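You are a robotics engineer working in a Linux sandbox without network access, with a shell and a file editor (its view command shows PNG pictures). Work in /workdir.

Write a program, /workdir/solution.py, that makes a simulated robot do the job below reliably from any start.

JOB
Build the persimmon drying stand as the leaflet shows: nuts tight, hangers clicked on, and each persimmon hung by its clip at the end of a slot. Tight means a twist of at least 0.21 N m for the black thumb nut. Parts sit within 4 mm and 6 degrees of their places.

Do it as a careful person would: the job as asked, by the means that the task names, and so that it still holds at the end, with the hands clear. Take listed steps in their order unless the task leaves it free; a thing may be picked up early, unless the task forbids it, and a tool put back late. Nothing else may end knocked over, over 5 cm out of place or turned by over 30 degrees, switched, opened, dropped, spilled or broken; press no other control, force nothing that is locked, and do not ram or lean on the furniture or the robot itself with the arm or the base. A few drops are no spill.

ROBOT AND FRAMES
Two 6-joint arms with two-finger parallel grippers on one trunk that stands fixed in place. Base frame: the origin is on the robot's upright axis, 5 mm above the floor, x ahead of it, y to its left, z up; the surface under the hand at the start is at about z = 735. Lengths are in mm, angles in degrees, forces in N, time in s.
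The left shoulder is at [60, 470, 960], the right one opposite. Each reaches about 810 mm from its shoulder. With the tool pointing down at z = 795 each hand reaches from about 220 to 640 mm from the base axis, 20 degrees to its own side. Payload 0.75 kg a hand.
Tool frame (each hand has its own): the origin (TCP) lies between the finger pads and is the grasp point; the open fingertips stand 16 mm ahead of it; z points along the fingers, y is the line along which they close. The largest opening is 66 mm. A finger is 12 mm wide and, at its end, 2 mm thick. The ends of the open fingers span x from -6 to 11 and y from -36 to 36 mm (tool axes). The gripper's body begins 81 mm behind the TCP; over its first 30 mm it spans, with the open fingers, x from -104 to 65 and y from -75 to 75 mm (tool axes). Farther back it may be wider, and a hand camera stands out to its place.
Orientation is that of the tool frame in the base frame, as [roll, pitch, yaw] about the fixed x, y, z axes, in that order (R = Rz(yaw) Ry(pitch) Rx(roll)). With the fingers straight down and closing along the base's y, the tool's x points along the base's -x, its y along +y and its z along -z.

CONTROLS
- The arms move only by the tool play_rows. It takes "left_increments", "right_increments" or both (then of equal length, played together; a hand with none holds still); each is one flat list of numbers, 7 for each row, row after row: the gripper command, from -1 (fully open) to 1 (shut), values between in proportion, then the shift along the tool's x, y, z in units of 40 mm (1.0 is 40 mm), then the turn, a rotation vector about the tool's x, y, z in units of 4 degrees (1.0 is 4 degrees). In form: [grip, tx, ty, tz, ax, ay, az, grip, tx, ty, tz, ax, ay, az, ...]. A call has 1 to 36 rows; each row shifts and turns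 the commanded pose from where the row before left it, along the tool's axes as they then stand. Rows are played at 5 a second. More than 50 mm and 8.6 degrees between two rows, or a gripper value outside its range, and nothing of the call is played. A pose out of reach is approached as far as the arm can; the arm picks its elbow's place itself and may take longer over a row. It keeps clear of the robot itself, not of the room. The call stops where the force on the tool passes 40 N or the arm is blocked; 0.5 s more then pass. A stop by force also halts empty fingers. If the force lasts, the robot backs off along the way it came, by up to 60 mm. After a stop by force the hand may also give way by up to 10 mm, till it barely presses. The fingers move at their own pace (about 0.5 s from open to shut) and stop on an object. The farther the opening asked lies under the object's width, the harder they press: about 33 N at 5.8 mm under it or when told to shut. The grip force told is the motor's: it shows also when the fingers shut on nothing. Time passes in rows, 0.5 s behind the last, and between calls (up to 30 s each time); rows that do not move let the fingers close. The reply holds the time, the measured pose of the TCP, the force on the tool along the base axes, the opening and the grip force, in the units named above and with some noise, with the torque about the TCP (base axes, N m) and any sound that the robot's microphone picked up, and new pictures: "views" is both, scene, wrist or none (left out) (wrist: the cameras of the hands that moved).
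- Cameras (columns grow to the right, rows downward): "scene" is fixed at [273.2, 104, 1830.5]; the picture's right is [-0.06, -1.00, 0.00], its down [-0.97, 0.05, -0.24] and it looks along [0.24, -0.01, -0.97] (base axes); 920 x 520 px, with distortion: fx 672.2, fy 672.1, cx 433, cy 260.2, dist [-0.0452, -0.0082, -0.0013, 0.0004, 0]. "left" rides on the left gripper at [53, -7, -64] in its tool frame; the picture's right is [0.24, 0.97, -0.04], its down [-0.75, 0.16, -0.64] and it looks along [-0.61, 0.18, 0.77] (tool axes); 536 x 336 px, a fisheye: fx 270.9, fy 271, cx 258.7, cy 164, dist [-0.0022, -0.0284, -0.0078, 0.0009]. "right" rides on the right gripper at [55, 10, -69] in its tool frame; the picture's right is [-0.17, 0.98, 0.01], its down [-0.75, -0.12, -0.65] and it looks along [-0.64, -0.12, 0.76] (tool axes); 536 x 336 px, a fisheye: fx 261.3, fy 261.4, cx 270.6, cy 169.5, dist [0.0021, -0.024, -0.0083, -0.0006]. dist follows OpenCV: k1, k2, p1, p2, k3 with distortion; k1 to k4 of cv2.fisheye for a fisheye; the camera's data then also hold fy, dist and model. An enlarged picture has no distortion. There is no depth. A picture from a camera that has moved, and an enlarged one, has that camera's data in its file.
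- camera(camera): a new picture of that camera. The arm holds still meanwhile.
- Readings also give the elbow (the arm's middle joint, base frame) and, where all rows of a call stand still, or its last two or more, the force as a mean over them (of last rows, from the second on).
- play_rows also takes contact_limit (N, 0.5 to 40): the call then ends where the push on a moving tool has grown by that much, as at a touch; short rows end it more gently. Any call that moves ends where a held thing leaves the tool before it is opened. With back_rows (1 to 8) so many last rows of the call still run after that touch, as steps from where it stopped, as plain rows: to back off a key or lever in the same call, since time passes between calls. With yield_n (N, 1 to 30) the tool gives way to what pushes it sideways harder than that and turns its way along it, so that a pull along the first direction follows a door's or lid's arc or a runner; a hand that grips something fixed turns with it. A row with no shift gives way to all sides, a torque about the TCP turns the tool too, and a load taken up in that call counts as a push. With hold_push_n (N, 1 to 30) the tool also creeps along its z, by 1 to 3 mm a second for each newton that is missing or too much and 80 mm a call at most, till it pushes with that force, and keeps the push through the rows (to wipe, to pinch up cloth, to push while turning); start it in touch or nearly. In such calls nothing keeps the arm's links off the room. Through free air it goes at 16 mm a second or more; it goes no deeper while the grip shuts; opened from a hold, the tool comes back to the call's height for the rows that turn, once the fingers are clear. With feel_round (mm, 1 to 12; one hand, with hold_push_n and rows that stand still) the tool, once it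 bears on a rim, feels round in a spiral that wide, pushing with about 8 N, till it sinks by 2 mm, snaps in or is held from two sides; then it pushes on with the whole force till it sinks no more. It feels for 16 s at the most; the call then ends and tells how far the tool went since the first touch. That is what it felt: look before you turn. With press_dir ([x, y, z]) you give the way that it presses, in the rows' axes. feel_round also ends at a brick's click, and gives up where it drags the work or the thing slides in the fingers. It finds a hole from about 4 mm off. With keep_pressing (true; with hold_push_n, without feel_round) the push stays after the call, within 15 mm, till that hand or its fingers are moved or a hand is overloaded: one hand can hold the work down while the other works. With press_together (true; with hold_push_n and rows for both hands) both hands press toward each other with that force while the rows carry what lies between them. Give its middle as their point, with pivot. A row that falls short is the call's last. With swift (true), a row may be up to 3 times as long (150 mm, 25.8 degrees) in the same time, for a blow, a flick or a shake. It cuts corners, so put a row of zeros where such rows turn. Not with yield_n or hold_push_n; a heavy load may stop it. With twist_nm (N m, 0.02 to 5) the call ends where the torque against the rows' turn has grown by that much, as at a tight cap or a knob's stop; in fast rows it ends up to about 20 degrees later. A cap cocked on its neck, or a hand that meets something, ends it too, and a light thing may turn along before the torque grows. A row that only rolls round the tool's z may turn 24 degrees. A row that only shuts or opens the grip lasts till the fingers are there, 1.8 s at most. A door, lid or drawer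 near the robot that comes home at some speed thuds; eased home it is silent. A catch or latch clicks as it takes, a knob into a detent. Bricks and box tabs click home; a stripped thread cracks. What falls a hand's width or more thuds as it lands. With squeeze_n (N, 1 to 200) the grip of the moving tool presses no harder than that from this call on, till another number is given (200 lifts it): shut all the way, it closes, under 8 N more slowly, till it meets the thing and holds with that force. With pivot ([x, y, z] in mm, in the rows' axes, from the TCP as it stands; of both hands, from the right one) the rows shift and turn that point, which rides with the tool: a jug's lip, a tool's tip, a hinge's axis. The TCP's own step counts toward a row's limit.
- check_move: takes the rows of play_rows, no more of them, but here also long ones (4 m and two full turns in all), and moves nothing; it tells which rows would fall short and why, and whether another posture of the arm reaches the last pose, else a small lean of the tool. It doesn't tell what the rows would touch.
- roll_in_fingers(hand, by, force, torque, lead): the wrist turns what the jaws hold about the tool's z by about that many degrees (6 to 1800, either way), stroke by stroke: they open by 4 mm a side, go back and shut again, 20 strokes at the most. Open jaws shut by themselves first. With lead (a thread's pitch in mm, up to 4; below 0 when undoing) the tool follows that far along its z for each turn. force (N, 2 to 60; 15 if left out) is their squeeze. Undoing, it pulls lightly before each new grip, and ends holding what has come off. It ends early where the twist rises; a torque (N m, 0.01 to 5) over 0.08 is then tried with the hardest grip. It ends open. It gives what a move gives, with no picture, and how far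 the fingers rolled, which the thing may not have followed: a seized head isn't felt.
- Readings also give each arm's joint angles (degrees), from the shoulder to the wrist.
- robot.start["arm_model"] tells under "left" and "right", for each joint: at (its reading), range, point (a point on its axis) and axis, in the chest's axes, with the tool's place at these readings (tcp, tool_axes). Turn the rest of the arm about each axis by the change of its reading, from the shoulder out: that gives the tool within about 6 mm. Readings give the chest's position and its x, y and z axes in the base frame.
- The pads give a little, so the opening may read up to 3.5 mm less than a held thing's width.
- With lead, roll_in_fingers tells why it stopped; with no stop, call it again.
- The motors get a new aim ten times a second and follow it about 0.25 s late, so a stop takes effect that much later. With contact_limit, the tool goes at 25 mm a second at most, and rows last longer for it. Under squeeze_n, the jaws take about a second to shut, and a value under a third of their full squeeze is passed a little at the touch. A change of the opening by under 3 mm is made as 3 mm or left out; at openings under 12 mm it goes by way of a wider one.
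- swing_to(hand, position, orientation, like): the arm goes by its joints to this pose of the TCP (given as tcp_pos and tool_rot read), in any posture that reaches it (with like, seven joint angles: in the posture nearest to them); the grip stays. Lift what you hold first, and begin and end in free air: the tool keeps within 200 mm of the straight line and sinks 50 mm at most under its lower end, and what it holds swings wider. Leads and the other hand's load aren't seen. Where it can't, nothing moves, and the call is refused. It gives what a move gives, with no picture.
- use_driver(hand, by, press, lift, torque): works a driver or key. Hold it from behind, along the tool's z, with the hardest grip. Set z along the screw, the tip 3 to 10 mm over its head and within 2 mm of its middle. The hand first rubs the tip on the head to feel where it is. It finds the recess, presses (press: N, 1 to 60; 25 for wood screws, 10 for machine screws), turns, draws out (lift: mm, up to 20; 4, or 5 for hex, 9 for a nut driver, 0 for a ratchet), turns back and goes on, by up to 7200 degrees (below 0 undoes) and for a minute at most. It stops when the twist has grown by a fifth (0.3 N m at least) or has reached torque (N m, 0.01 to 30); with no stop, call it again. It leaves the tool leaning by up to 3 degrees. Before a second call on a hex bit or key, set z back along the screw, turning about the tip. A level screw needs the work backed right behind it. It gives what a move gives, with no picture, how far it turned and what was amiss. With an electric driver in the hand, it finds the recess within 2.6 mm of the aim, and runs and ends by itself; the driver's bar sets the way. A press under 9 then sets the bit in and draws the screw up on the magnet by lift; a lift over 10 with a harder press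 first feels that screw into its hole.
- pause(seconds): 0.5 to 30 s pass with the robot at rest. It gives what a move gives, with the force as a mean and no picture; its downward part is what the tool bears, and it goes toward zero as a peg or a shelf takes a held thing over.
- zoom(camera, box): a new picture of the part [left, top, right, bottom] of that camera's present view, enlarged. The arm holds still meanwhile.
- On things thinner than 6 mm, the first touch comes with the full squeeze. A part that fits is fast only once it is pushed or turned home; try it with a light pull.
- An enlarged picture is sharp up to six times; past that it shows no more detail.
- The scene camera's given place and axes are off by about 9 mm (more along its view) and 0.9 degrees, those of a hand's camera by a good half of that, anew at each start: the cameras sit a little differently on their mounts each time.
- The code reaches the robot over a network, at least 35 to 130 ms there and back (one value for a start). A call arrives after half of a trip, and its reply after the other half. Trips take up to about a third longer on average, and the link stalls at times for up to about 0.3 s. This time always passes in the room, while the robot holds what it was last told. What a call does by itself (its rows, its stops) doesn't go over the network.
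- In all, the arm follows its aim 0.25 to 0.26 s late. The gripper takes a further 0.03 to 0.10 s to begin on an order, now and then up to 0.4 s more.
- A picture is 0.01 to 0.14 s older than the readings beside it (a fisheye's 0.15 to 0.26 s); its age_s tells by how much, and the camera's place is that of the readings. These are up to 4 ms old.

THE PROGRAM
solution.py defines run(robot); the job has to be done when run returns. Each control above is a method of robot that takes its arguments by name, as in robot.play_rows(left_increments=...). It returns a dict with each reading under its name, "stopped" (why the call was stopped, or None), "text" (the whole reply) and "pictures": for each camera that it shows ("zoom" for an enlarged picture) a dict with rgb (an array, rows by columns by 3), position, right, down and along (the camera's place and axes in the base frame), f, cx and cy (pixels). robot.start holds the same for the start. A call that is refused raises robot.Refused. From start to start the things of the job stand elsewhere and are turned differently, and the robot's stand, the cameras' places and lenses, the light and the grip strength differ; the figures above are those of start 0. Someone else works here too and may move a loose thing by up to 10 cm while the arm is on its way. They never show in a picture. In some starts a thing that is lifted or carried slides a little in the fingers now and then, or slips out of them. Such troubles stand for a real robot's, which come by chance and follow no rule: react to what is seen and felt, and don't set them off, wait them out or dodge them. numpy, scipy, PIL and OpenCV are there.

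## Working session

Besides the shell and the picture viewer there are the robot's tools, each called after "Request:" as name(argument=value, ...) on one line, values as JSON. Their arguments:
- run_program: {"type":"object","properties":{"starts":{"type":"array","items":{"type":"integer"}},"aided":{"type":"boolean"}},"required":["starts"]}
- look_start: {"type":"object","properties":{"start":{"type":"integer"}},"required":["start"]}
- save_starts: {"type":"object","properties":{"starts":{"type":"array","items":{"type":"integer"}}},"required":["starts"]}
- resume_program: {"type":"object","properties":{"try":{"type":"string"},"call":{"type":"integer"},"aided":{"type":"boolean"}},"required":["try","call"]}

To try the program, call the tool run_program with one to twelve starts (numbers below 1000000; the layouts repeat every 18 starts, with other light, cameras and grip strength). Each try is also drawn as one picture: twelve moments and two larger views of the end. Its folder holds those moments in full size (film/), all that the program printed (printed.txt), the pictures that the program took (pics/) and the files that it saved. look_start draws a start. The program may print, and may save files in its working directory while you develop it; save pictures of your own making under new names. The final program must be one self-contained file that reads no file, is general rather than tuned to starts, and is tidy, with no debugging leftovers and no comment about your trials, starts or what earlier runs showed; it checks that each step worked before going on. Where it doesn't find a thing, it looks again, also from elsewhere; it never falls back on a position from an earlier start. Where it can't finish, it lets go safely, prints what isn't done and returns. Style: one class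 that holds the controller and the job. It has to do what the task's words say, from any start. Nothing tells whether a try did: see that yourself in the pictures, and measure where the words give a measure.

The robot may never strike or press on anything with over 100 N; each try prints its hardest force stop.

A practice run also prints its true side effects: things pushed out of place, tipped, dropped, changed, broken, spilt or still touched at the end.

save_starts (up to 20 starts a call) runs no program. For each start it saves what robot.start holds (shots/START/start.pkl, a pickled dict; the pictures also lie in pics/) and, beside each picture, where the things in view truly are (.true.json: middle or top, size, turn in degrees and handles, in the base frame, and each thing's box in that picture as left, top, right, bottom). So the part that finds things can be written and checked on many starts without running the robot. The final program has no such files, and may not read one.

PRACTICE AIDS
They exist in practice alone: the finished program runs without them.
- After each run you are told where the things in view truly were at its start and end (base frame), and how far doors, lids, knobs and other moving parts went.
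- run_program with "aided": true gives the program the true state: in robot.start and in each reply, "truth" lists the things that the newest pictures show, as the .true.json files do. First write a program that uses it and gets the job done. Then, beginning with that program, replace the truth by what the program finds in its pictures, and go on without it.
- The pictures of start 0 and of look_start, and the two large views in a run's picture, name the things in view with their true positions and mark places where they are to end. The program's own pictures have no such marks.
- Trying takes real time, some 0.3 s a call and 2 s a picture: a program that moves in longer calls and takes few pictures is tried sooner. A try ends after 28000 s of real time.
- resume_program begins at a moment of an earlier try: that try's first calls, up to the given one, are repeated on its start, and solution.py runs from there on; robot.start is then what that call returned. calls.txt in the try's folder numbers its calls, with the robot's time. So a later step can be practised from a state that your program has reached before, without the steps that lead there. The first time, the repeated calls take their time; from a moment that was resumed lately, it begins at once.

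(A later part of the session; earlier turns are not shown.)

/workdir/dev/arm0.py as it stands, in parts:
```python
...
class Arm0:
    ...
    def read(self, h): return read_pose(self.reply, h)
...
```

```bash
cd /workdir && W=260 tools/win 066_start1012 610 745 | cut -c1-330
```

```text
|612 DRAWN right None 8
beam@101l,102s:0.88 |618 look beam d[0.4 -0.3 0.0]0.1 e[-5.7 5.2 -1.4 0.5 0.6]
|622 settle 2 [-0.2 0.3 -4.4] [-0.1 0.3 -0.6] 0.31
beam@103l:0.76 0 |627 look beam d[0.2 -0.2 -0.1]0.4 e[-6.5 4.7 -0.6 0.2 -0.5]
beam@104l:0.76 0 sole@104l:0.93 0 0 post 1@104l:0.65 0 |638 look beam d[-0.0 0.0 0.1]0.2 e[-6.0 5.4 -1.3 0.2 0.4] sole d[-0.0 0.1 -0.0]0.2 e[-6.0 4.7 -1.4 0.3 0.1] post 1 d[0.0 0.1 0.0]0.1 e[-6.4 4.8 -0.5 0.3 0.2]
beam@105l,106r:0.77 0 sole@105l,106r:0.93 post 2@105l,106r:0.77 0 post 1@105l,106r:0.81 0 |640 look beam d[-0.1 0.1 -0.1]0.3 e[-6.7 5.1 -0.5 0.4 0.2] sole d[-0.2 -0.0 0.0]0.0 e[-6.2 4.7 -1.4 0.3 0.1] post 2 d[-0.1 0.1 -0.1]0.1 e[-6.8 4.0 -0.9 0.1 0.1] post 1 d
0 beam@107r:0.69 0 0 0 0 post 2@107r:0.74 0 0 0 |640 look beam d[-0.6 -0.0 2.1]0.4 e[-6.7 5.0 -0.4 0.1 0.0] post 2 d[0.0 -0.0 -0.0]0.1 e[-6.7 4.0 -0.9 0.1 0.1]
|649 creep 9 [-0.3 0.0 -0.7 -0.4 0.0 -0.2] 0.69
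beam@108l,109r:0.79 0 sole@108l,109r:0.92 post 2@108l,109r:0.78 0 post 1@108l,109r:0.80 0 |649 look beam d[1.1 0.1 -0.3]0.9 e[-7.1 6.4 -2.4 0.4 0.2] sole d[0.1 -0.1 0.0]0.0 e[-6.1 4.6 -1.4 0.2 0.1] post 2 d[-0.0 0.0 -0.0]0.0 e[-6.6 3.8 -1.0 0.1 0.1] post 1 d[-
beam@110r:0.46 beam@110r:0.69 0 0 0 0 post 2@110r:0.74 0 0 0 |649 look beam d[-0.1 0.2 -1.7]0.6 e[-6.9 6.7 -0.7 0.4 -0.3] post 2 d[0.0 0.0 0.0]0.0 e[-6.7 3.8 -1.0 0.1 0.0]
|652 creep 2 [0.5 0.2 -0.5 0.4 0.2 -0.3] 0.29
|667 push 10 29.65 [0.7 -0.4 -29.3]
|667 TROUBLE mount_beam the beam does not go over the studs
|690 DRAWN right None 13
|690 LOAD beam True [-0.8 0.3 0.4] tilt 0.56 [-6.6 5.2 -1.4 -0.1 0.6]
beam@121l:0.76 0 sole@121l:0.92 0 0 0 0 |711 look beam d[-0.0 -0.1 -0.1]0.2 e[-6.1 5.7 -2.1 0.3 0.2] sole d[-0.2 -0.1 0.0]0.0 e[-6.3 4.3 -1.6 0.3 0.1]
beam@122l,123r:0.78 0 sole@122l,123r:0.84 0 0 0 post 1@122l,123r:0.86 |713 look beam d[-0.2 -0.1 -0.3]0.4 e[-7.0 5.1 -1.0 0.1 0.4] sole d[0.1 0.1 0.0]0.1 e[-6.3 4.4 -1.6 0.2 0.1] post 1 d[0.0 0.0 0.0]0.0 e[-6.7 4.5 -0.8 0.3 0.1]
beam@124r:0.56 0 0 0 0 0 0 0 0 0 |713 look beam d[-0.0 0.0 0.0]0.0 e[-7.0 5.1 -1.0 0.0 0.4]
|718 creep 5 [-0.1 -0.3 -0.4 -0.2 -0.3 -0.2] 0.28
beam@125l,126r:0.76 0 sole@125l,126r:0.87 0 0 post 1@125l,126r:0.86 |718 look beam d[-0.2 0.0 -0.1]0.2 e[-6.9 5.7 -0.7 0.2 0.3] sole d[0.0 -0.0 0.0]0.0 e[-6.3 4.3 -1.6 0.2 0.1] post 1 d[0.0 -0.0 -0.0]0.0 e[-6.7 4.4 -0.8 0.3 0.1]
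beam@127r:0.57 0 0 0 0 0 0 0 0 0 |718 look beam d[-0.0 0.0 0.1]0.0 e[-6.9 5.7 -0.9 0.2 0.3]
|722 creep 4 [0.6 0.3 0.0 0.4 0.3 -0.1] 0.1
|738 push 18 0.11 [-0.1 0.6 -0.0]
beam@128l,129r,130s:0.77 0 0 0 0 0 0 0 sole@128l,129r,130s:0.90 post 2@128l,129r,130s:0.80 0 post 1@128l,129r,130s:0.80 0 |741 look beam d[0.9 0.1 0.3]0.5 e[-5.9 5.9 -0.7 0.2 0.1] sole d[0.1 0.2 -0.1]0.1 e[-6.1 4.5 -1.8 0.3 0.1] post 2 d[-0.0 -0.1 0.1]0.1 e[-6
|741 CONFIRM ('beam',) [-0.4 0.3 0.4] [-0.1 0.1 -0.1]
|741 CK beam 431
|741 GRASP nut 2 right lean 0 w 27.07 [429 -334 739]
```

```bash
cd /workdir && cat src/*.py > solution.py && cp solution.py solution_candidate4.py && python3 -c "import ast;ast.parse(open('solution.py').read())" && awk 'length>130' solution.py | wc -l && (python3 -m pyflakes solution.py 2>&1 | head -3)
```

```text
0
python3.13: No module named pyflakes
```

Request:
run_program(starts=[1016,1017,1018,1019,1020,1021,1022,1023])

```text
start 1016: the program ran to its end; ended at 1837 s after 1138 calls; force stops 0; side effects: none; picture: runs/067_start1016/film.png
truly, at the start (base frame, mm): drying stand sole middle [613.0, 59.0, 757.0], turned -77.0 degrees; notched beam middle [465.0, 51.0, 755.0], turned -86.0 degrees; stand post middle [525.0, -193.0, 829.0], turned 90.0 degrees; stand post middle [591.0, -193.0, 829.0], turned 90.0 degrees; peeled persimmon middle [367.0, 201.0, 782.0], turned -89.0 degrees; peeled persimmon middle [469.0, 284.0, 782.0], turned -96.0 degrees; peeled persimmon middle [554.0, 311.0, 782.0], turned -102.0 degrees; peeled persimmon middle [409.0, 387.0, 782.0], turned -95.0 degrees; peeled persimmon middle [510.0, 372.0, 782.0], turned -70.0 degrees; peeled persimmon middle [653.0, 403.0, 782.0], turned -83.0 degrees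; black thumb nut middle [406.0, -109.0, 752.0], turned -85.0 degrees; black thumb nut middle [376.0, -206.0, 752.0], turned -74.0 degrees; green fruit hanger middle [481.0, -364.0, 760.0], turned -36.0 degrees; green fruit hanger middle [583.0, -323.0, 760.0], turned -8.0 degrees; green fruit hanger middle [705.0, -310.0, 760.0], turned 36.0 degrees; post block middle [558.0, -193.0, 757.0], turned -90.0 degrees
truly, at the end (base frame, mm): drying stand sole middle [352.0, 1.0, 757.0], turned -91.0 degrees; notched beam middle [352.0, 1.0, 889.0], turned -91.0 degrees; stand post middle [351.0, -137.0, 829.0], turned 88.0 degrees; stand post middle [354.0, 139.0, 829.0], turned 178.0 degrees; peeled persimmon middle [403.0, 1.0, 873.0], turned -166.0 degrees; peeled persimmon middle [402.0, -75.0, 873.0], turned -168.0 degrees; peeled persimmon middle [403.0, 73.0, 873.0], turned -168.0 degrees; peeled persimmon middle [301.0, -72.0, 873.0], turned -93.0 degrees; peeled persimmon middle [302.0, 1.0, 873.0], turned -171.0 degrees; peeled persimmon middle [303.0, 75.0, 873.0], turned -105.0 degrees; black thumb nut middle [354.0, 139.0, 908.0], turned -7.0 degrees; black thumb nut middle [351.0, -137.0, 908.0], turned -59.0 degrees; green fruit hanger middle [352.0, -73.0, 897.0], turned -91.0 degrees; green fruit hanger middle [352.0, 1.0, 897.0], turned 89.0 degrees; green fruit hanger middle [353.0, 74.0, 897.0], turned 89.0 degrees
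lay_out: the beam is not where it was

start 1017: the program ran to its end; ended at 1833 s after 1186 calls; force stops 0; side effects: none; picture: runs/067_start1017/film.png
truly, at the start (base frame, mm): drying stand sole middle [596.0, 46.0, 753.0], turned -86.0 degrees; notched beam middle [450.0, 68.0, 751.0], turned -90.0 degrees; stand post middle [560.0, -197.0, 829.0], turned 77.0 degrees; stand post middle [627.0, -213.0, 829.0], turned 72.0 degrees; peeled persimmon middle [381.0, 161.0, 780.0], turned -55.0 degrees; peeled persimmon middle [482.0, 291.0, 780.0], turned -71.0 degrees; peeled persimmon middle [586.0, 301.0, 780.0], turned -79.0 degrees; peeled persimmon middle [347.0, 257.0, 780.0], turned -110.0 degrees; peeled persimmon middle [493.0, 415.0, 780.0], turned -47.0 degrees; peeled persimmon middle [619.0, 371.0, 780.0], turned -72.0 degrees; black thumb nut middle [376.0, -201.0, 748.0], turned -91.0 degrees; black thumb nut middle [451.0, -270.0, 748.0], turned -68.0 degrees; green fruit hanger middle [515.0, -338.0, 757.0], turned -7.0 degrees; green fruit hanger middle [573.0, -347.0, 757.0], turned -2.0 degrees; green fruit hanger middle [727.0, -312.0, 757.0], turned -10.0 degrees; post block middle [594.0, -205.0, 753.0], turned -103.0 degrees
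truly, at the end (base frame, mm): drying stand sole middle [348.0, 28.0, 753.0], turned -90.0 degrees; notched beam middle [347.0, 28.0, 891.0], turned -90.0 degrees; stand post middle [349.0, -117.0, 829.0], turned 89.0 degrees; stand post middle [347.0, 173.0, 829.0], turned 89.0 degrees; peeled persimmon middle [295.0, -49.0, 874.0], turned -58.0 degrees; peeled persimmon middle [400.0, 29.0, 874.0], turned -145.0 degrees; peeled persimmon middle [399.0, 106.0, 874.0], turned -87.0 degrees; peeled persimmon middle [401.0, -49.0, 874.0], turned -79.0 degrees; peeled persimmon middle [295.0, 28.0, 874.0], turned -62.0 degrees; peeled persimmon middle [294.0, 105.0, 874.0], turned -147.0 degrees; black thumb nut middle [349.0, -117.0, 912.0], turned 106.0 degrees; black thumb nut middle [347.0, 173.0, 912.0], turned -62.0 degrees; green fruit hanger middle [348.0, -49.0, 900.0], turned 91.0 degrees; green fruit hanger middle [347.0, 28.0, 900.0], turned 90.0 degrees; green fruit hanger middle [347.0, 105.0, 900.0], turned 90.0 degrees
lay_out: the arm was stopped: stopped in row 11 (left hand): the held thing left the tool; the commanded pose is now the measured one
mount_beam: the arm was stopped: stopped in row 10 (left hand): the held thing left the tool; the commanded pose is now the measured one

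start 1018: the program ran to its end; ended at 1907 s after 1154 calls; force stops 0; side effects: none; picture: runs/067_start1018/film.png
truly, at the start (base frame, mm): drying stand sole middle [566.0, 6.0, 748.0], turned -80.0 degrees; notched beam middle [409.0, 13.0, 746.0], turned -80.0 degrees; stand post middle [648.0, -217.0, 819.0], turned -88.0 degrees; stand post middle [713.0, -212.0, 819.0], turned 95.0 degrees; peeled persimmon middle [324.0, 104.0, 773.0], turned -95.0 degrees; peeled persimmon middle [417.0, 264.0, 773.0], turned -71.0 degrees; peeled persimmon middle [566.0, 269.0, 773.0], turned -70.0 degrees; peeled persimmon middle [416.0, 397.0, 773.0], turned -75.0 degrees; peeled persimmon middle [480.0, 333.0, 773.0], turned -72.0 degrees; peeled persimmon middle [573.0, 356.0, 773.0], turned -61.0 degrees; black thumb nut middle [344.0, -126.0, 743.0], turned -120.0 degrees; black thumb nut middle [431.0, -231.0, 743.0], turned -99.0 degrees; green fruit hanger middle [418.0, -352.0, 751.0], turned -13.0 degrees; green fruit hanger middle [572.0, -331.0, 751.0], turned -1.0 degrees; green fruit hanger middle [697.0, -378.0, 751.0], turned 28.0 degrees
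truly, at the end (base frame, mm): drying stand sole middle [353.0, 0.0, 748.0], turned -90.0 degrees; notched beam middle [353.0, 0.0, 878.0], turned -90.0 degrees; stand post middle [353.0, -137.0, 819.0], turned 179.0 degrees; stand post middle [353.0, 137.0, 819.0], turned 180.0 degrees; peeled persimmon middle [303.0, 73.0, 862.0], turned 41.0 degrees; peeled persimmon middle [403.0, -74.0, 862.0], turned -32.0 degrees; peeled persimmon middle [403.0, 0.0, 862.0], turned -138.0 degrees; peeled persimmon middle [303.0, -74.0, 862.0], turned -169.0 degrees; peeled persimmon middle [403.0, 73.0, 862.0], turned -150.0 degrees; peeled persimmon middle [303.0, -1.0, 862.0], turned -135.0 degrees; black thumb nut middle [353.0, 137.0, 898.0], turned 62.0 degrees; black thumb nut middle [353.0, -138.0, 898.0], turned 23.0 degrees; green fruit hanger middle [353.0, -73.0, 886.0], turned -90.0 degrees; green fruit hanger middle [353.0, 0.0, 886.0], turned 90.0 degrees; green fruit hanger middle [353.0, 73.0, 886.0], turned 90.0 degrees
lay_out: the arm was stopped: stopped in row 9 (left hand): the held thing left the tool; the commanded pose is now the measured one
lay_out: the arm was stopped: stopped in row 13 (left hand): the held thing left the tool; the commanded pose is now the measured one
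hang_persimmon: the arm was stopped: stopped in row 11 (left hand): the held thing left the tool; the commanded pose is now the measured one

start 1019: the program ran to its end; ended at 1724 s after 1133 calls; force stops 0; side effects: none; picture: runs/067_start1019/film.png
truly, at the start (base frame, mm): drying stand sole middle [586.0, -63.0, 757.0], turned -99.0 degrees; notched beam middle [432.0, -67.0, 755.0], turned -109.0 degrees; stand post middle [514.0, -300.0, 833.0], turned 75.0 degrees; stand post middle [580.0, -318.0, 833.0], turned -19.0 degrees; peeled persimmon middle [468.0, 181.0, 784.0], turned -81.0 degrees; peeled persimmon middle [546.0, 175.0, 784.0], turned -113.0 degrees; peeled persimmon middle [645.0, 155.0, 784.0], turned -115.0 degrees; peeled persimmon middle [469.0, 267.0, 784.0], turned -80.0 degrees; peeled persimmon middle [569.0, 269.0, 784.0], turned -95.0 degrees; peeled persimmon middle [693.0, 280.0, 784.0], turned -84.0 degrees; black thumb nut middle [321.0, -179.0, 751.0], turned -103.0 degrees; black thumb nut middle [370.0, -271.0, 751.0], turned -93.0 degrees; green fruit hanger middle [401.0, -475.0, 761.0], turned 9.0 degrees; green fruit hanger middle [510.0, -457.0, 761.0], turned 11.0 degrees; green fruit hanger middle [597.0, -479.0, 761.0], turned 8.0 degrees; post block middle [547.0, -309.0, 757.0], turned -105.0 degrees
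truly, at the end (base frame, mm): drying stand sole middle [350.0, -15.0, 757.0], turned -90.0 degrees; notched beam middle [350.0, -15.0, 896.0], turned -90.0 degrees; stand post middle [351.0, -161.0, 833.0], turned 90.0 degrees; stand post middle [349.0, 131.0, 833.0], turned -1.0 degrees; peeled persimmon middle [297.0, -92.0, 879.0], turned -173.0 degrees; peeled persimmon middle [403.0, -14.0, 879.0], turned -126.0 degrees; peeled persimmon middle [296.0, 62.0, 879.0], turned -98.0 degrees; peeled persimmon middle [403.0, -92.0, 879.0], turned 163.0 degrees; peeled persimmon middle [402.0, 63.0, 879.0], turned -162.0 degrees; peeled persimmon middle [297.0, -15.0, 879.0], turned -96.0 degrees; black thumb nut middle [349.0, 131.0, 917.0], turned 1.0 degrees; black thumb nut middle [351.0, -161.0, 917.0], turned 41.0 degrees; green fruit hanger middle [350.0, -93.0, 904.0], turned -90.0 degrees; green fruit hanger middle [350.0, -15.0, 904.0], turned 90.0 degrees; green fruit hanger middle [349.0, 63.0, 904.0], turned 90.0 degrees

start 1020: the program ran to its end; ended at 1730 s after 1135 calls; force stops 0; side effects: none; picture: runs/067_start1020/film.png
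truly, at the start (base frame, mm): drying stand sole middle [610.0, 43.0, 753.0], turned -88.0 degrees; notched beam middle [486.0, 31.0, 751.0], turned -92.0 degrees; stand post middle [548.0, -174.0, 820.0], turned 71.0 degrees; stand post middle [606.0, -192.0, 820.0], turned 165.0 degrees; peeled persimmon middle [353.0, 296.0, 777.0], turned -80.0 degrees; peeled persimmon middle [442.0, 317.0, 777.0], turned -109.0 degrees; peeled persimmon middle [572.0, 314.0, 777.0], turned -61.0 degrees; peeled persimmon middle [360.0, 406.0, 777.0], turned -80.0 degrees; peeled persimmon middle [647.0, 309.0, 777.0], turned -95.0 degrees; peeled persimmon middle [543.0, 399.0, 777.0], turned -88.0 degrees; black thumb nut middle [490.0, -166.0, 749.0], turned -68.0 degrees; black thumb nut middle [447.0, -188.0, 749.0], turned -60.0 degrees; green fruit hanger middle [351.0, -211.0, 757.0], turned 17.0 degrees; green fruit hanger middle [539.0, -343.0, 757.0], turned -5.0 degrees; green fruit hanger middle [606.0, -343.0, 757.0], turned 12.0 degrees; post block middle [577.0, -183.0, 753.0], turned -107.0 degrees
truly, at the end (base frame, mm): drying stand sole middle [360.0, 24.0, 753.0], turned -90.0 degrees; notched beam middle [360.0, 23.0, 876.0], turned 90.0 degrees; stand post middle [360.0, -104.0, 820.0], turned 89.0 degrees; stand post middle [360.0, 152.0, 820.0], turned 179.0 degrees; peeled persimmon middle [406.0, -45.0, 861.0], turned -23.0 degrees; peeled persimmon middle [406.0, 23.0, 861.0], turned 160.0 degrees; peeled persimmon middle [406.0, 92.0, 861.0], turned -118.0 degrees; peeled persimmon middle [313.0, -45.0, 861.0], turned 158.0 degrees; peeled persimmon middle [313.0, 23.0, 861.0], turned -110.0 degrees; peeled persimmon middle [313.0, 92.0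, 861.0], turned -149.0 degrees; black thumb nut middle [360.0, 152.0, 894.0], turned 44.0 degrees; black thumb nut middle [360.0, -104.0, 894.0], turned -10.0 degrees; green fruit hanger middle [360.0, -45.0, 883.0], turned -90.0 degrees; green fruit hanger middle [360.0, 23.0, 883.0], turned 90.0 degrees; green fruit hanger middle [360.0, 92.0, 883.0], turned 90.0 degrees
start_nut: the nut 1 is askew in the fingers

start 1021: the program ran to its end; ended at 1858 s after 1159 calls; force stops 0; side effects: none; picture: runs/067_start1021/film.png
truly, at the start (base frame, mm): drying stand sole middle [578.0, 43.0, 761.0], turned -76.0 degrees; notched beam middle [415.0, 16.0, 759.0], turned -86.0 degrees; stand post middle [539.0, -197.0, 833.0], turned 89.0 degrees; stand post middle [605.0, -197.0, 833.0], turned 89.0 degrees; peeled persimmon middle [349.0, 239.0, 787.0], turned -87.0 degrees; peeled persimmon middle [516.0, 293.0, 787.0], turned -92.0 degrees; peeled persimmon middle [662.0, 245.0, 787.0], turned -85.0 degrees; peeled persimmon middle [348.0, 315.0, 787.0], turned -124.0 degrees; peeled persimmon middle [478.0, 387.0, 787.0], turned -74.0 degrees; peeled persimmon middle [608.0, 373.0, 787.0], turned -53.0 degrees; black thumb nut middle [362.0, -185.0, 756.0], turned -119.0 degrees; black thumb nut middle [468.0, -199.0, 756.0], turned -93.0 degrees; green fruit hanger middle [348.0, -375.0, 764.0], turned -33.0 degrees; green fruit hanger middle [679.0, -362.0, 764.0], turned 17.0 degrees; green fruit hanger middle [478.0, -377.0, 764.0], turned -4.0 degrees; post block middle [572.0, -197.0, 761.0], turned -91.0 degrees
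truly, at the end (base frame, mm): drying stand sole middle [358.0, 20.0, 761.0], turned -89.0 degrees; notched beam middle [358.0, 19.0, 893.0], turned -89.0 degrees; stand post middle [360.0, -119.0, 833.0], turned 91.0 degrees; stand post middle [357.0, 158.0, 833.0], turned 90.0 degrees; peeled persimmon middle [308.0, 18.0, 877.0], turned -111.0 degrees; peeled persimmon middle [410.0, -54.0, 877.0], turned 176.0 degrees; peeled persimmon middle [408.0, 94.0, 877.0], turned -81.0 degrees; peeled persimmon middle [409.0, 19.0, 877.0], turned 164.0 degrees; peeled persimmon middle [309.0, -56.0, 877.0], turned -78.0 degrees; peeled persimmon middle [307.0, 92.0, 877.0], turned -71.0 degrees; black thumb nut middle [360.0, -119.0, 913.0], turned 138.0 degrees; black thumb nut middle [357.0, 158.0, 913.0], turned -164.0 degrees; green fruit hanger middle [359.0, -55.0, 901.0], turned -89.0 degrees; green fruit hanger middle [357.0, 93.0, 901.0], turned 90.0 degrees; green fruit hanger middle [358.0, 19.0, 901.0], turned -89.0 degrees
start_nut: the nut 1 is not where it was
tighten_nut: the nut 2 has jammed

start 1022: the program ran to its end; ended at 1883 s after 1185 calls; force stops 0; side effects: none; picture: runs/067_start1022/film.png
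truly, at the start (base frame, mm): drying stand sole middle [529.0, 162.0, 757.0], turned -80.0 degrees; notched beam middle [401.0, 111.0, 755.0], turned -76.0 degrees; stand post middle [546.0, -66.0, 830.0], turned 101.0 degrees; stand post middle [611.0, -53.0, 830.0], turned 101.0 degrees; peeled persimmon middle [336.0, 349.0, 783.0], turned -76.0 degrees; peeled persimmon middle [421.0, 370.0, 783.0], turned -81.0 degrees; peeled persimmon middle [559.0, 394.0, 783.0], turned -83.0 degrees; peeled persimmon middle [250.0, 386.0, 783.0], turned -77.0 degrees; peeled persimmon middle [391.0, 460.0, 783.0], turned -85.0 degrees; peeled persimmon middle [637.0, 482.0, 783.0], turned -84.0 degrees; black thumb nut middle [455.0, -112.0, 752.0], turned -28.0 degrees; black thumb nut middle [352.0, -115.0, 752.0], turned -59.0 degrees; green fruit hanger middle [452.0, -284.0, 760.0], turned -26.0 degrees; green fruit hanger middle [572.0, -229.0, 760.0], turned 20.0 degrees; green fruit hanger middle [643.0, -248.0, 760.0], turned 28.0 degrees; post block middle [579.0, -60.0, 757.0], turned -79.0 degrees
truly, at the end (base frame, mm): drying stand sole middle [349.0, -7.0, 757.0], turned -90.0 degrees; notched beam middle [349.0, -6.0, 890.0], turned -90.0 degrees; stand post middle [349.0, -146.0, 830.0], turned 90.0 degrees; stand post middle [350.0, 133.0, 830.0], turned 180.0 degrees; peeled persimmon middle [299.0, -6.0, 874.0], turned 179.0 degrees; peeled persimmon middle [400.0, -81.0, 874.0], turned 152.0 degrees; peeled persimmon middle [401.0, 69.0, 874.0], turned -159.0 degrees; peeled persimmon middle [400.0, -6.0, 874.0], turned 158.0 degrees; peeled persimmon middle [298.0, -81.0, 874.0], turned 139.0 degrees; peeled persimmon middle [299.0, 68.0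, 874.0], turned -129.0 degrees; black thumb nut middle [350.0, 133.0, 910.0], turned -118.0 degrees; black thumb nut middle [349.0, -146.0, 910.0], turned -160.0 degrees; green fruit hanger middle [349.0, -81.0, 898.0], turned -90.0 degrees; green fruit hanger middle [349.0, -6.0, 898.0], turned 90.0 degrees; green fruit hanger middle [350.0, 68.0, 898.0], turned 90.0 degrees
lay_out: the nut 1 is not where it was

start 1023: the program ran to its end; ended at 1717 s after 1117 calls; force stops 0; side effects: none; picture: runs/067_start1023/film.png
truly, at the start (base frame, mm): drying stand sole middle [591.0, 103.0, 746.0], turned -95.0 degrees; notched beam middle [446.0, 111.0, 744.0], turned -84.0 degrees; stand post middle [543.0, -181.0, 811.0], turned 87.0 degrees; stand post middle [602.0, -184.0, 811.0], turned 87.0 degrees; peeled persimmon middle [319.0, 213.0, 769.0], turned -79.0 degrees; peeled persimmon middle [528.0, 311.0, 769.0], turned -97.0 degrees; peeled persimmon middle [599.0, 300.0, 769.0], turned -102.0 degrees; peeled persimmon middle [306.0, 367.0, 769.0], turned -103.0 degrees; peeled persimmon middle [508.0, 388.0, 769.0], turned -89.0 degrees; peeled persimmon middle [612.0, 443.0, 769.0], turned -103.0 degrees; black thumb nut middle [373.0, -105.0, 741.0], turned -58.0 degrees; black thumb nut middle [433.0, -121.0, 741.0], turned -66.0 degrees; green fruit hanger middle [475.0, -366.0, 749.0], turned -14.0 degrees; green fruit hanger middle [584.0, -353.0, 749.0], turned 32.0 degrees; green fruit hanger middle [737.0, -210.0, 749.0], turned 19.0 degrees; post block middle [573.0, -183.0, 746.0], turned -93.0 degrees
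truly, at the end (base frame, mm): drying stand sole middle [342.0, -1.0, 746.0], turned -90.0 degrees; notched beam middle [341.0, -1.0, 865.0], turned -90.0 degrees; stand post middle [341.0, -126.0, 811.0], turned 89.0 degrees; stand post middle [343.0, 123.0, 811.0], turned 179.0 degrees; peeled persimmon middle [386.0, -67.0, 850.0], turned 24.0 degrees; peeled persimmon middle [387.0, -2.0, 850.0], turned -171.0 degrees; peeled persimmon middle [296.0, -67.0, 850.0], turned -157.0 degrees; peeled persimmon middle [387.0, 65.0, 850.0], turned 147.0 degrees; peeled persimmon middle [296.0, -1.0, 850.0], turned -106.0 degrees; peeled persimmon middle [297.0, 67.0, 850.0], turned -137.0 degrees; black thumb nut middle [341.0, -126.0, 883.0], turned 38.0 degrees; black thumb nut middle [343.0, 123.0, 883.0], turned 83.0 degrees; green fruit hanger middle [341.0, -67.0, 872.0], turned -91.0 degrees; green fruit hanger middle [341.0, -1.0, 872.0], turned 90.0 degrees; green fruit hanger middle [342.0, 66.0, 872.0], turned 89.0 degrees
click_hanger: the hanger 3 cannot be moved
hang_persimmon: the arm was stopped: stopped in row 12 (left hand): the held thing left the tool; the commanded pose is now the measured one
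```

View /workdir/runs/067_start1021/film.png

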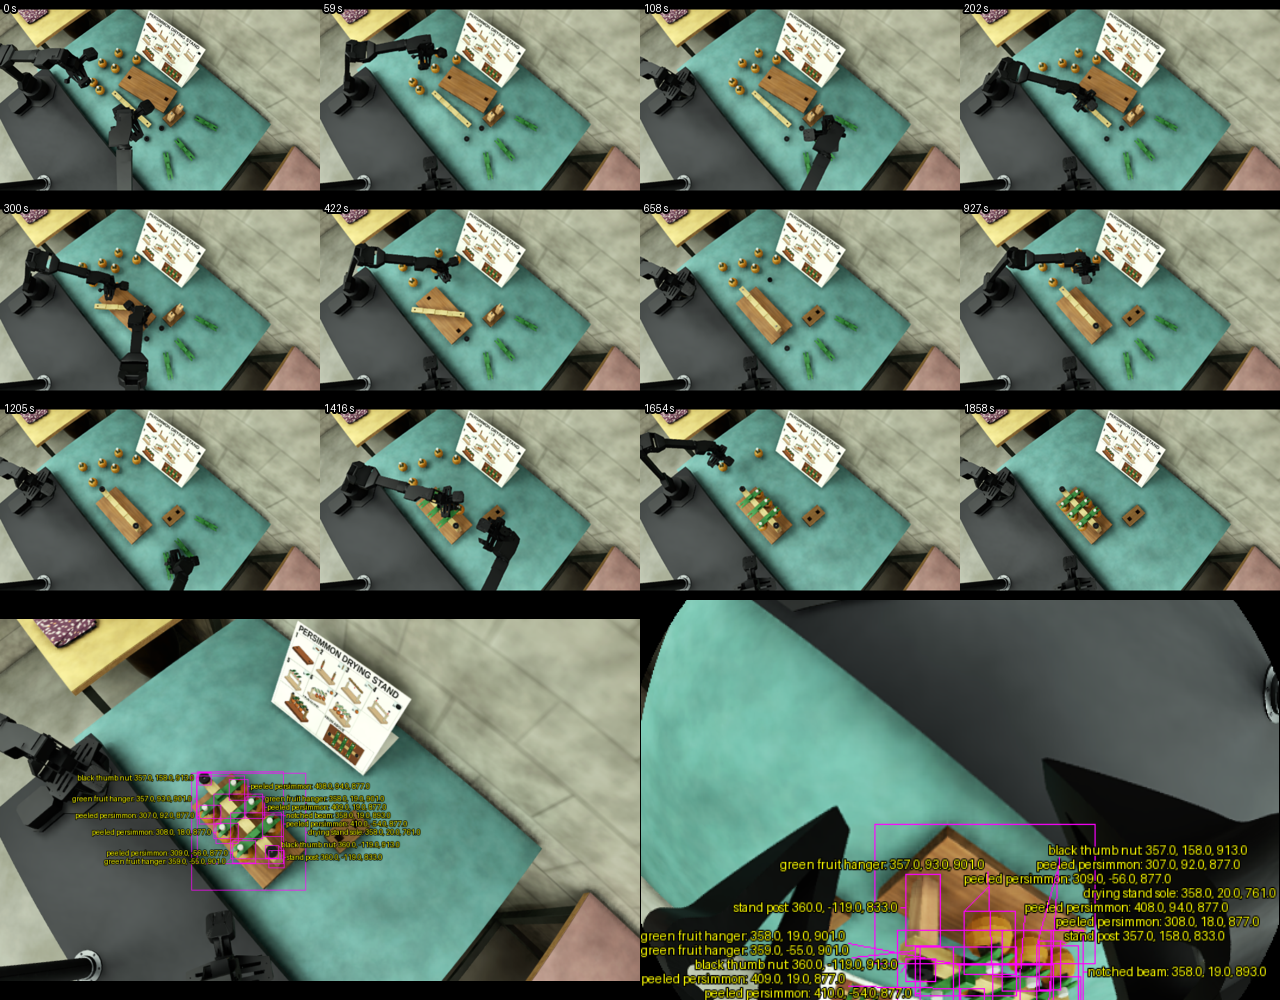

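```bash
cd /workdir && cmp solution.py solution_candidate4.py && cmp solution.py runs/067_start1021/solution.py && echo same; grep swing_to runs/067_start1021/calls.txt | tr '\n' ' '
```

```text
same
1 0.8 s swing_to 3 5.8 s swing_to 343 647.8 s swing_to 344 648.7 s swing_to 683 1123.8 s swing_to 684 1124.7 s swing_to 
```

Request:
run_program(starts=[1024,1025,1026,1027,1028,1029,1030,1031])

```text
start 1024: the program ran to its end; ended at 1755 s after 1169 calls; force stops 0; side effects: none; picture: runs/068_start1024/film.png
truly, at the start (base frame, mm): drying stand sole middle [566.0, -1.0, 760.0], turned -97.0 degrees; notched beam middle [425.0, 5.0, 757.0], turned -90.0 degrees; stand post middle [538.0, -249.0, 833.0], turned 87.0 degrees; stand post middle [604.0, -252.0, 833.0], turned 176.0 degrees; peeled persimmon middle [363.0, 212.0, 786.0], turned -127.0 degrees; peeled persimmon middle [523.0, 241.0, 786.0], turned -82.0 degrees; peeled persimmon middle [651.0, 213.0, 786.0], turned -101.0 degrees; peeled persimmon middle [471.0, 313.0, 786.0], turned -67.0 degrees; peeled persimmon middle [558.0, 339.0, 786.0], turned -84.0 degrees; peeled persimmon middle [658.0, 359.0, 786.0], turned -93.0 degrees; black thumb nut middle [404.0, -214.0, 754.0], turned -59.0 degrees; black thumb nut middle [351.0, -148.0, 754.0], turned -112.0 degrees; green fruit hanger middle [417.0, -389.0, 763.0], turned 0.0 degrees; green fruit hanger middle [503.0, -394.0, 763.0], turned 1.0 degrees; green fruit hanger middle [593.0, -416.0, 763.0], turned 4.0 degrees; post block middle [571.0, -251.0, 760.0], turned -93.0 degrees
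truly, at the end (base frame, mm): drying stand sole middle [344.0, 0.0, 760.0], turned -89.0 degrees; notched beam middle [344.0, 1.0, 894.0], turned -89.0 degrees; stand post middle [345.0, -140.0, 833.0], turned 90.0 degrees; stand post middle [342.0, 140.0, 833.0], turned 180.0 degrees; peeled persimmon middle [395.0, 1.0, 877.0], turned 88.0 degrees; peeled persimmon middle [396.0, -74.0, 877.0], turned -158.0 degrees; peeled persimmon middle [294.0, -76.0, 877.0], turned -146.0 degrees; peeled persimmon middle [394.0, 76.0, 877.0], turned -141.0 degrees; peeled persimmon middle [293.0, -1.0, 877.0], turned -100.0 degrees; peeled persimmon middle [292.0, 75.0, 877.0], turned -107.0 degrees; black thumb nut middle [345.0, -140.0, 913.0], turned 172.0 degrees; black thumb nut middle [342.0, 140.0, 913.0], turned 100.0 degrees; green fruit hanger middle [345.0, -74.0, 902.0], turned -89.0 degrees; green fruit hanger middle [344.0, 1.0, 902.0], turned -89.0 degrees; green fruit hanger middle [343.0, 75.0, 902.0], turned 91.0 degrees
hang_persimmon: the persimmon 2 is not where it was
hang_persimmon: the arm was stopped: stopped in row 26 (left hand): the held thing left the tool; the commanded pose is now the measured one
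hang_persimmon: the persimmon 2 has slipped

start 1025: the program ran to its end; ended at 1723 s after 1106 calls; force stops 0; side effects: none; picture: runs/068_start1025/film.png
truly, at the start (base frame, mm): drying stand sole middle [596.0, 96.0, 746.0], turned -83.0 degrees; notched beam middle [456.0, 33.0, 744.0], turned -84.0 degrees; stand post middle [578.0, -150.0, 821.0], turned 91.0 degrees; stand post middle [645.0, -155.0, 821.0], turned -3.0 degrees; peeled persimmon middle [343.0, 255.0, 773.0], turned -107.0 degrees; peeled persimmon middle [479.0, 320.0, 773.0], turned -92.0 degrees; peeled persimmon middle [617.0, 329.0, 773.0], turned -122.0 degrees; peeled persimmon middle [386.0, 368.0, 773.0], turned -110.0 degrees; peeled persimmon middle [494.0, 452.0, 773.0], turned -90.0 degrees; peeled persimmon middle [594.0, 420.0, 773.0], turned -101.0 degrees; black thumb nut middle [338.0, -48.0, 741.0], turned -75.0 degrees; black thumb nut middle [399.0, -97.0, 741.0], turned -62.0 degrees; green fruit hanger middle [477.0, -343.0, 750.0], turned 2.0 degrees; green fruit hanger middle [563.0, -294.0, 750.0], turned -15.0 degrees; green fruit hanger middle [689.0, -282.0, 750.0], turned -7.0 degrees; post block middle [612.0, -152.0, 746.0], turned -93.0 degrees
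truly, at the end (base frame, mm): drying stand sole middle [347.0, -4.0, 746.0], turned -91.0 degrees; notched beam middle [347.0, -4.0, 882.0], turned -91.0 degrees; stand post middle [344.0, -146.0, 821.0], turned 88.0 degrees; stand post middle [350.0, 138.0, 821.0], turned 88.0 degrees; peeled persimmon middle [398.0, -5.0, 865.0], turned -111.0 degrees; peeled persimmon middle [396.0, -80.0, 865.0], turned 162.0 degrees; peeled persimmon middle [293.0, -78.0, 865.0], turned -151.0 degrees; peeled persimmon middle [400.0, 71.0, 865.0], turned 159.0 degrees; peeled persimmon middle [295.0, -3.0, 865.0], turned -104.0 degrees; peeled persimmon middle [297.0, 74.0, 865.0], turned -161.0 degrees; black thumb nut middle [350.0, 138.0, 902.0], turned -25.0 degrees; black thumb nut middle [344.0, -146.0, 902.0], turned 164.0 degrees; green fruit hanger middle [345.0, -79.0, 890.0], turned -91.0 degrees; green fruit hanger middle [347.0, -4.0, 890.0], turned 89.0 degrees; green fruit hanger middle [348.0, 72.0, 890.0], turned 89.0 degrees

start 1026: the program ran to its end; ended at 1827 s after 1219 calls; force stops 0; side effects: none; picture: runs/068_start1026/film.png
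truly, at the start (base frame, mm): drying stand sole middle [538.0, 56.0, 749.0], turned -84.0 degrees; notched beam middle [398.0, 50.0, 747.0], turned -79.0 degrees; stand post middle [573.0, -191.0, 823.0], turned 97.0 degrees; stand post middle [639.0, -182.0, 823.0], turned -85.0 degrees; peeled persimmon middle [310.0, 170.0, 775.0], turned -62.0 degrees; peeled persimmon middle [465.0, 280.0, 775.0], turned -94.0 degrees; peeled persimmon middle [555.0, 303.0, 775.0], turned -99.0 degrees; peeled persimmon middle [331.0, 339.0, 775.0], turned -117.0 degrees; peeled persimmon middle [441.0, 408.0, 775.0], turned -70.0 degrees; peeled persimmon middle [609.0, 424.0, 775.0], turned -100.0 degrees; black thumb nut middle [454.0, -174.0, 744.0], turned -118.0 degrees; black thumb nut middle [499.0, -218.0, 744.0], turned -41.0 degrees; green fruit hanger middle [366.0, -255.0, 753.0], turned 0.0 degrees; green fruit hanger middle [557.0, -324.0, 753.0], turned 21.0 degrees; green fruit hanger middle [666.0, -331.0, 753.0], turned -20.0 degrees
truly, at the end (base frame, mm): drying stand sole middle [346.0, -1.0, 749.0], turned -90.0 degrees; notched beam middle [347.0, -2.0, 885.0], turned -90.0 degrees; stand post middle [345.0, -143.0, 823.0], turned -91.0 degrees; stand post middle [348.0, 141.0, 823.0], turned -1.0 degrees; peeled persimmon middle [398.0, -1.0, 868.0], turned -16.0 degrees; peeled persimmon middle [398.0, -78.0, 868.0], turned -126.0 degrees; peeled persimmon middle [295.0, -1.0, 868.0], turned -118.0 degrees; peeled persimmon middle [399.0, 74.0, 868.0], turned 162.0 degrees; peeled persimmon middle [294.0, -76.0, 868.0], turned -84.0 degrees; peeled persimmon middle [295.0, 75.0, 868.0], turned -143.0 degrees; black thumb nut middle [348.0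, 141.0, 905.0], turned 3.0 degrees; black thumb nut middle [345.0, -143.0, 905.0], turned 117.0 degrees; green fruit hanger middle [346.0, -77.0, 893.0], turned -91.0 degrees; green fruit hanger middle [347.0, -2.0, 893.0], turned 90.0 degrees; green fruit hanger middle [347.0, 74.0, 893.0], turned 90.0 degrees
start_nut: the nut 2 is askew in the fingers
start_nut: the nut 1 is askew in the fingers
hang_persimmon: the persimmon 1 is not where it was

start 1027: the program ran to its end; ended at 1829 s after 1213 calls; force stops 0; side effects: none; picture: runs/068_start1027/film.png
truly, at the start (base frame, mm): drying stand sole middle [597.0, 47.0, 752.0], turned -93.0 degrees; notched beam middle [392.0, 54.0, 750.0], turned -84.0 degrees; stand post middle [560.0, -195.0, 825.0], turned 85.0 degrees; stand post middle [626.0, -200.0, 825.0], turned 171.0 degrees; peeled persimmon middle [372.0, 282.0, 778.0], turned -107.0 degrees; peeled persimmon middle [532.0, 279.0, 778.0], turned -73.0 degrees; peeled persimmon middle [606.0, 302.0, 778.0], turned -103.0 degrees; peeled persimmon middle [408.0, 408.0, 778.0], turned -122.0 degrees; peeled persimmon middle [495.0, 400.0, 778.0], turned -104.0 degrees; peeled persimmon middle [659.0, 390.0, 778.0], turned -113.0 degrees; black thumb nut middle [343.0, -75.0, 747.0], turned -73.0 degrees; black thumb nut middle [326.0, -169.0, 747.0], turned -64.0 degrees; green fruit hanger middle [378.0, -294.0, 756.0], turned 5.0 degrees; green fruit hanger middle [493.0, -296.0, 756.0], turned 6.0 degrees; green fruit hanger middle [698.0, -363.0, 756.0], turned 16.0 degrees; post block middle [593.0, -197.0, 752.0], turned -95.0 degrees
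truly, at the end (base frame, mm): drying stand sole middle [347.0, 5.0, 752.0], turned -89.0 degrees; notched beam middle [348.0, 4.0, 885.0], turned -89.0 degrees; stand post middle [349.0, -135.0, 825.0], turned 91.0 degrees; stand post middle [346.0, 144.0, 825.0], turned -90.0 degrees; peeled persimmon middle [399.0, -70.0, 869.0], turned -64.0 degrees; peeled persimmon middle [398.0, 4.0, 869.0], turned -145.0 degrees; peeled persimmon middle [397.0, 79.0, 869.0], turned -130.0 degrees; peeled persimmon middle [298.0, -70.0, 869.0], turned -122.0 degrees; peeled persimmon middle [297.0, 3.0, 869.0], turned -108.0 degrees; peeled persimmon middle [296.0, 78.0, 869.0], turned -135.0 degrees; black thumb nut middle [346.0, 144.0, 905.0], turned -178.0 degrees; black thumb nut middle [349.0, -135.0, 905.0], turned -112.0 degrees; green fruit hanger middle [349.0, -70.0, 893.0], turned -89.0 degrees; green fruit hanger middle [348.0, 4.0, 893.0], turned -89.0 degrees; green fruit hanger middle [347.0, 79.0, 893.0], turned 91.0 degrees
start_nut: the nut 1 is askew in the fingers
start_nut: the nut 1 is askew in the fingers
start_nut: the nut 1 is askew in the fingers

start 1028: the program ran to its end; ended at 1588 s after 1088 calls; force stops 0; side effects: none; picture: runs/068_start1028/film.png
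truly, at the start (base frame, mm): drying stand sole middle [594.0, 92.0, 746.0], turned -101.0 degrees; notched beam middle [395.0, 34.0, 744.0], turned -84.0 degrees; stand post middle [625.0, -180.0, 815.0], turned 98.0 degrees; stand post middle [687.0, -170.0, 815.0], turned 98.0 degrees; peeled persimmon middle [412.0, 307.0, 770.0], turned -105.0 degrees; peeled persimmon middle [486.0, 338.0, 770.0], turned -83.0 degrees; peeled persimmon middle [636.0, 320.0, 770.0], turned -98.0 degrees; peeled persimmon middle [274.0, 381.0, 770.0], turned -64.0 degrees; peeled persimmon middle [433.0, 407.0, 770.0], turned -104.0 degrees; peeled persimmon middle [492.0, 446.0, 770.0], turned -89.0 degrees; black thumb nut middle [524.0, -205.0, 741.0], turned -96.0 degrees; black thumb nut middle [543.0, -132.0, 741.0], turned -92.0 degrees; green fruit hanger middle [480.0, -374.0, 749.0], turned 9.0 degrees; green fruit hanger middle [572.0, -333.0, 749.0], turned 11.0 degrees; green fruit hanger middle [678.0, -328.0, 749.0], turned -23.0 degrees
truly, at the end (base frame, mm): drying stand sole middle [348.0, 1.0, 746.0], turned -91.0 degrees; notched beam middle [348.0, 1.0, 872.0], turned -91.0 degrees; stand post middle [347.0, -131.0, 815.0], turned 89.0 degrees; stand post middle [350.0, 134.0, 815.0], turned 178.0 degrees; peeled persimmon middle [396.0, -70.0, 857.0], turned 122.0 degrees; peeled persimmon middle [396.0, 0.0, 857.0], turned -172.0 degrees; peeled persimmon middle [300.0, 1.0, 857.0], turned -171.0 degrees; peeled persimmon middle [397.0, 71.0, 857.0], turned 180.0 degrees; peeled persimmon middle [300.0, -70.0, 857.0], turned 139.0 degrees; peeled persimmon middle [301.0, 72.0, 857.0], turned -102.0 degrees; black thumb nut middle [350.0, 134.0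, 891.0], turned 5.0 degrees; black thumb nut middle [347.0, -131.0, 891.0], turned -121.0 degrees; green fruit hanger middle [348.0, -70.0, 880.0], turned -91.0 degrees; green fruit hanger middle [348.0, 1.0, 880.0], turned 89.0 degrees; green fruit hanger middle [349.0, 71.0, 880.0], turned 89.0 degrees

start 1029: the program ran to its end; ended at 1725 s after 1188 calls; force stops 0; side effects: none; picture: runs/068_start1029/film.png
truly, at the start (base frame, mm): drying stand sole middle [596.0, -65.0, 754.0], turned -108.0 degrees; notched beam middle [375.0, -30.0, 752.0], turned -121.0 degrees; stand post middle [494.0, -320.0, 822.0], turned 75.0 degrees; stand post middle [553.0, -336.0, 822.0], turned 161.0 degrees; peeled persimmon middle [373.0, 181.0, 778.0], turned -103.0 degrees; peeled persimmon middle [482.0, 175.0, 778.0], turned -71.0 degrees; peeled persimmon middle [671.0, 149.0, 778.0], turned -94.0 degrees; peeled persimmon middle [496.0, 302.0, 778.0], turned -142.0 degrees; peeled persimmon middle [576.0, 272.0, 778.0], turned -69.0 degrees; peeled persimmon middle [702.0, 250.0, 778.0], turned -95.0 degrees; black thumb nut middle [426.0, -266.0, 749.0], turned -99.0 degrees; black thumb nut middle [299.0, -298.0, 749.0], turned -129.0 degrees; green fruit hanger middle [370.0, -451.0, 757.0], turned 24.0 degrees; green fruit hanger middle [455.0, -444.0, 757.0], turned 6.0 degrees; green fruit hanger middle [572.0, -494.0, 757.0], turned 37.0 degrees; post block middle [524.0, -328.0, 754.0], turned -105.0 degrees
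truly, at the end (base frame, mm): drying stand sole middle [345.0, 3.0, 754.0], turned -89.0 degrees; notched beam middle [345.0, 3.0, 878.0], turned -89.0 degrees; stand post middle [347.0, -127.0, 822.0], turned 91.0 degrees; stand post middle [342.0, 133.0, 822.0], turned 180.0 degrees; peeled persimmon middle [393.0, -66.0, 863.0], turned -143.0 degrees; peeled persimmon middle [296.0, 72.0, 863.0], turned -102.0 degrees; peeled persimmon middle [392.0, 5.0, 863.0], turned -97.0 degrees; peeled persimmon middle [391.0, 73.0, 863.0], turned 143.0 degrees; peeled persimmon middle [299.0, -67.0, 863.0], turned -144.0 degrees; peeled persimmon middle [298.0, 2.0, 863.0], turned -110.0 degrees; black thumb nut middle [347.0, -127.0, 896.0], turned 54.0 degrees; black thumb nut middle [342.0, 133.0, 896.0], turned -34.0 degrees; green fruit hanger middle [346.0, -66.0, 885.0], turned -89.0 degrees; green fruit hanger middle [345.0, 3.0, 885.0], turned -89.0 degrees; green fruit hanger middle [344.0, 72.0, 885.0], turned 91.0 degrees
start_nut: the nut 1 is askew in the fingers
hang_persimmon: the arm was stopped: stopped in row 10 (left hand): the held thing left the tool; the commanded pose is now the measured one

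start 1030: the program ran to its end; ended at 1652 s after 1121 calls; force stops 0; side effects: none; picture: runs/068_start1030/film.png
truly, at the start (base frame, mm): drying stand sole middle [576.0, -50.0, 753.0], turned -81.0 degrees; notched beam middle [427.0, -115.0, 751.0], turned -70.0 degrees; stand post middle [673.0, -271.0, 820.0], turned 100.0 degrees; stand post middle [733.0, -262.0, 820.0], turned 98.0 degrees; peeled persimmon middle [369.0, 188.0, 776.0], turned -97.0 degrees; peeled persimmon middle [463.0, 172.0, 776.0], turned -81.0 degrees; peeled persimmon middle [552.0, 176.0, 776.0], turned -72.0 degrees; peeled persimmon middle [309.0, 257.0, 776.0], turned -53.0 degrees; peeled persimmon middle [385.0, 267.0, 776.0], turned -84.0 degrees; peeled persimmon middle [575.0, 326.0, 776.0], turned -68.0 degrees; black thumb nut middle [535.0, -265.0, 748.0], turned -57.0 degrees; black thumb nut middle [434.0, -338.0, 748.0], turned -51.0 degrees; green fruit hanger middle [571.0, -445.0, 756.0], turned 21.0 degrees; green fruit hanger middle [649.0, -402.0, 756.0], turned 11.0 degrees; green fruit hanger middle [759.0, -414.0, 756.0], turned 53.0 degrees; post block middle [703.0, -266.0, 753.0], turned -82.0 degrees
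truly, at the end (base frame, mm): drying stand sole middle [345.0, 2.0, 753.0], turned -89.0 degrees; notched beam middle [347.0, 2.0, 876.0], turned -89.0 degrees; stand post middle [348.0, -127.0, 820.0], turned 91.0 degrees; stand post middle [345.0, 131.0, 820.0], turned -180.0 degrees; peeled persimmon middle [301.0, 1.0, 861.0], turned -64.0 degrees; peeled persimmon middle [300.0, 70.0, 861.0], turned -127.0 degrees; peeled persimmon middle [395.0, -67.0, 860.0], turned -140.0 degrees; peeled persimmon middle [393.0, 71.0, 860.0], turned 6.0 degrees; peeled persimmon middle [394.0, 2.0, 860.0], turned -48.0 degrees; peeled persimmon middle [301.0, -68.0, 861.0], turned -145.0 degrees; black thumb nut middle [346.0, 131.0, 894.0], turned 1.0 degrees; black thumb nut middle [349.0, -127.0, 894.0], turned 174.0 degrees; green fruit hanger middle [348.0, -67.0, 883.0], turned 91.0 degrees; green fruit hanger middle [347.0, 2.0, 883.0], turned 91.0 degrees; green fruit hanger middle [347.0, 70.0, 883.0], turned 91.0 degrees

start 1031: the program ran to its end; ended at 1687 s after 1145 calls; force stops 0; side effects: none; picture: runs/068_start1031/film.png
truly, at the start (base frame, mm): drying stand sole middle [568.0, -9.0, 758.0], turned -100.0 degrees; notched beam middle [430.0, -6.0, 756.0], turned -96.0 degrees; stand post middle [516.0, -259.0, 834.0], turned 86.0 degrees; stand post middle [584.0, -264.0, 834.0], turned 86.0 degrees; peeled persimmon middle [355.0, 150.0, 785.0], turned -108.0 degrees; peeled persimmon middle [529.0, 245.0, 785.0], turned -104.0 degrees; peeled persimmon middle [630.0, 206.0, 785.0], turned -82.0 degrees; peeled persimmon middle [324.0, 256.0, 785.0], turned -136.0 degrees; peeled persimmon middle [523.0, 356.0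, 785.0], turned -99.0 degrees; peeled persimmon middle [640.0, 324.0, 785.0], turned -73.0 degrees; black thumb nut middle [312.0, -91.0, 753.0], turned -79.0 degrees; black thumb nut middle [320.0, -194.0, 753.0], turned -90.0 degrees; green fruit hanger middle [419.0, -421.0, 762.0], turned 21.0 degrees; green fruit hanger middle [521.0, -403.0, 762.0], turned -2.0 degrees; green fruit hanger middle [655.0, -344.0, 762.0], turned 0.0 degrees; post block middle [550.0, -262.0, 758.0], turned -94.0 degrees
truly, at the end (base frame, mm): drying stand sole middle [359.0, 0.0, 758.0], turned -90.0 degrees; notched beam middle [359.0, 0.0, 896.0], turned -90.0 degrees; stand post middle [359.0, -145.0, 834.0], turned 89.0 degrees; stand post middle [359.0, 144.0, 834.0], turned 90.0 degrees; peeled persimmon middle [307.0, -77.0, 879.0], turned 117.0 degrees; peeled persimmon middle [411.0, -76.0, 879.0], turned -166.0 degrees; peeled persimmon middle [307.0, 0.0, 879.0], turned -81.0 degrees; peeled persimmon middle [411.0, 1.0, 879.0], turned -91.0 degrees; peeled persimmon middle [411.0, 76.0, 879.0], turned -154.0 degrees; peeled persimmon middle [306.0, 77.0, 879.0], turned -86.0 degrees; black thumb nut middle [359.0, -145.0, 916.0], turned 117.0 degrees; black thumb nut middle [359.0, 144.0, 916.0], turned -53.0 degrees; green fruit hanger middle [359.0, -77.0, 904.0], turned -90.0 degrees; green fruit hanger middle [359.0, 0.0, 904.0], turned 90.0 degrees; green fruit hanger middle [359.0, 77.0, 904.0], turned 90.0 degrees
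hang_persimmon: the persimmon 3 is not where it was
```

```bash
cd /workdir && cmp solution.py runs/068_start1031/solution.py && cmp solution.py runs/067_start1016/solution.py && echo "same file as tested"; grep -n "^import\|^from\|^class\|^def run\|print(" solution.py; grep -n -i "open(\|pickle\|truth\|debug\|todo\|trial" solution.py; cat runs/06[78]_*/printed.txt | sed 's/stopped in row [0-9]* ([a-z]* hand): //; s/; the commanded.*//; s/^[a-z_]*: //; s/ [0-9]//' | sort | uniq -c; grep -l "left the tool" runs/06[78]_*/printed.txt | wc -l; python3 - <<'EOF'
import glob,cv2,numpy as np
ims=[]
for d in sorted(glob.glob('/workdir/runs/06[78]_*')):
    im=cv2.resize(cv2.imread(sorted(glob.glob(d+'/film/11_*.png'))[0]),(400,226),interpolation=cv2.INTER_AREA); cv2.putText(im,d[-4:],(4,16),0,.55,(0,255,255),2); ims.append(im)
cv2.imwrite('/workdir/tmp/a.jpg',np.vstack([np.hstack(ims[i:i+4]) for i in range(0,16,4)]))
EOF
```

```text
same file as tested
6:from contextlib import suppress
7:from functools import lru_cache
8:from itertools import permutations, product
10:import cv2
11:import numpy as np
12:from scipy.spatial import ConvexHull, KDTree
13:from scipy.spatial.transform import Rotation
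558:class StandBuilder:
1880:            print(f'{action.__name__}: {trouble}')
1904:            print('Not done:', *step)
1907:def run(robot):
      8 the arm was stopped: the held thing left the tool
      1 the beam is not where it was
      1 the hanger cannot be moved
      1 the nut has jammed
      7 the nut is askew in the fingers
      2 the nut is not where it was
      1 the persimmon has slipped
      3 the persimmon is not where it was
5
```

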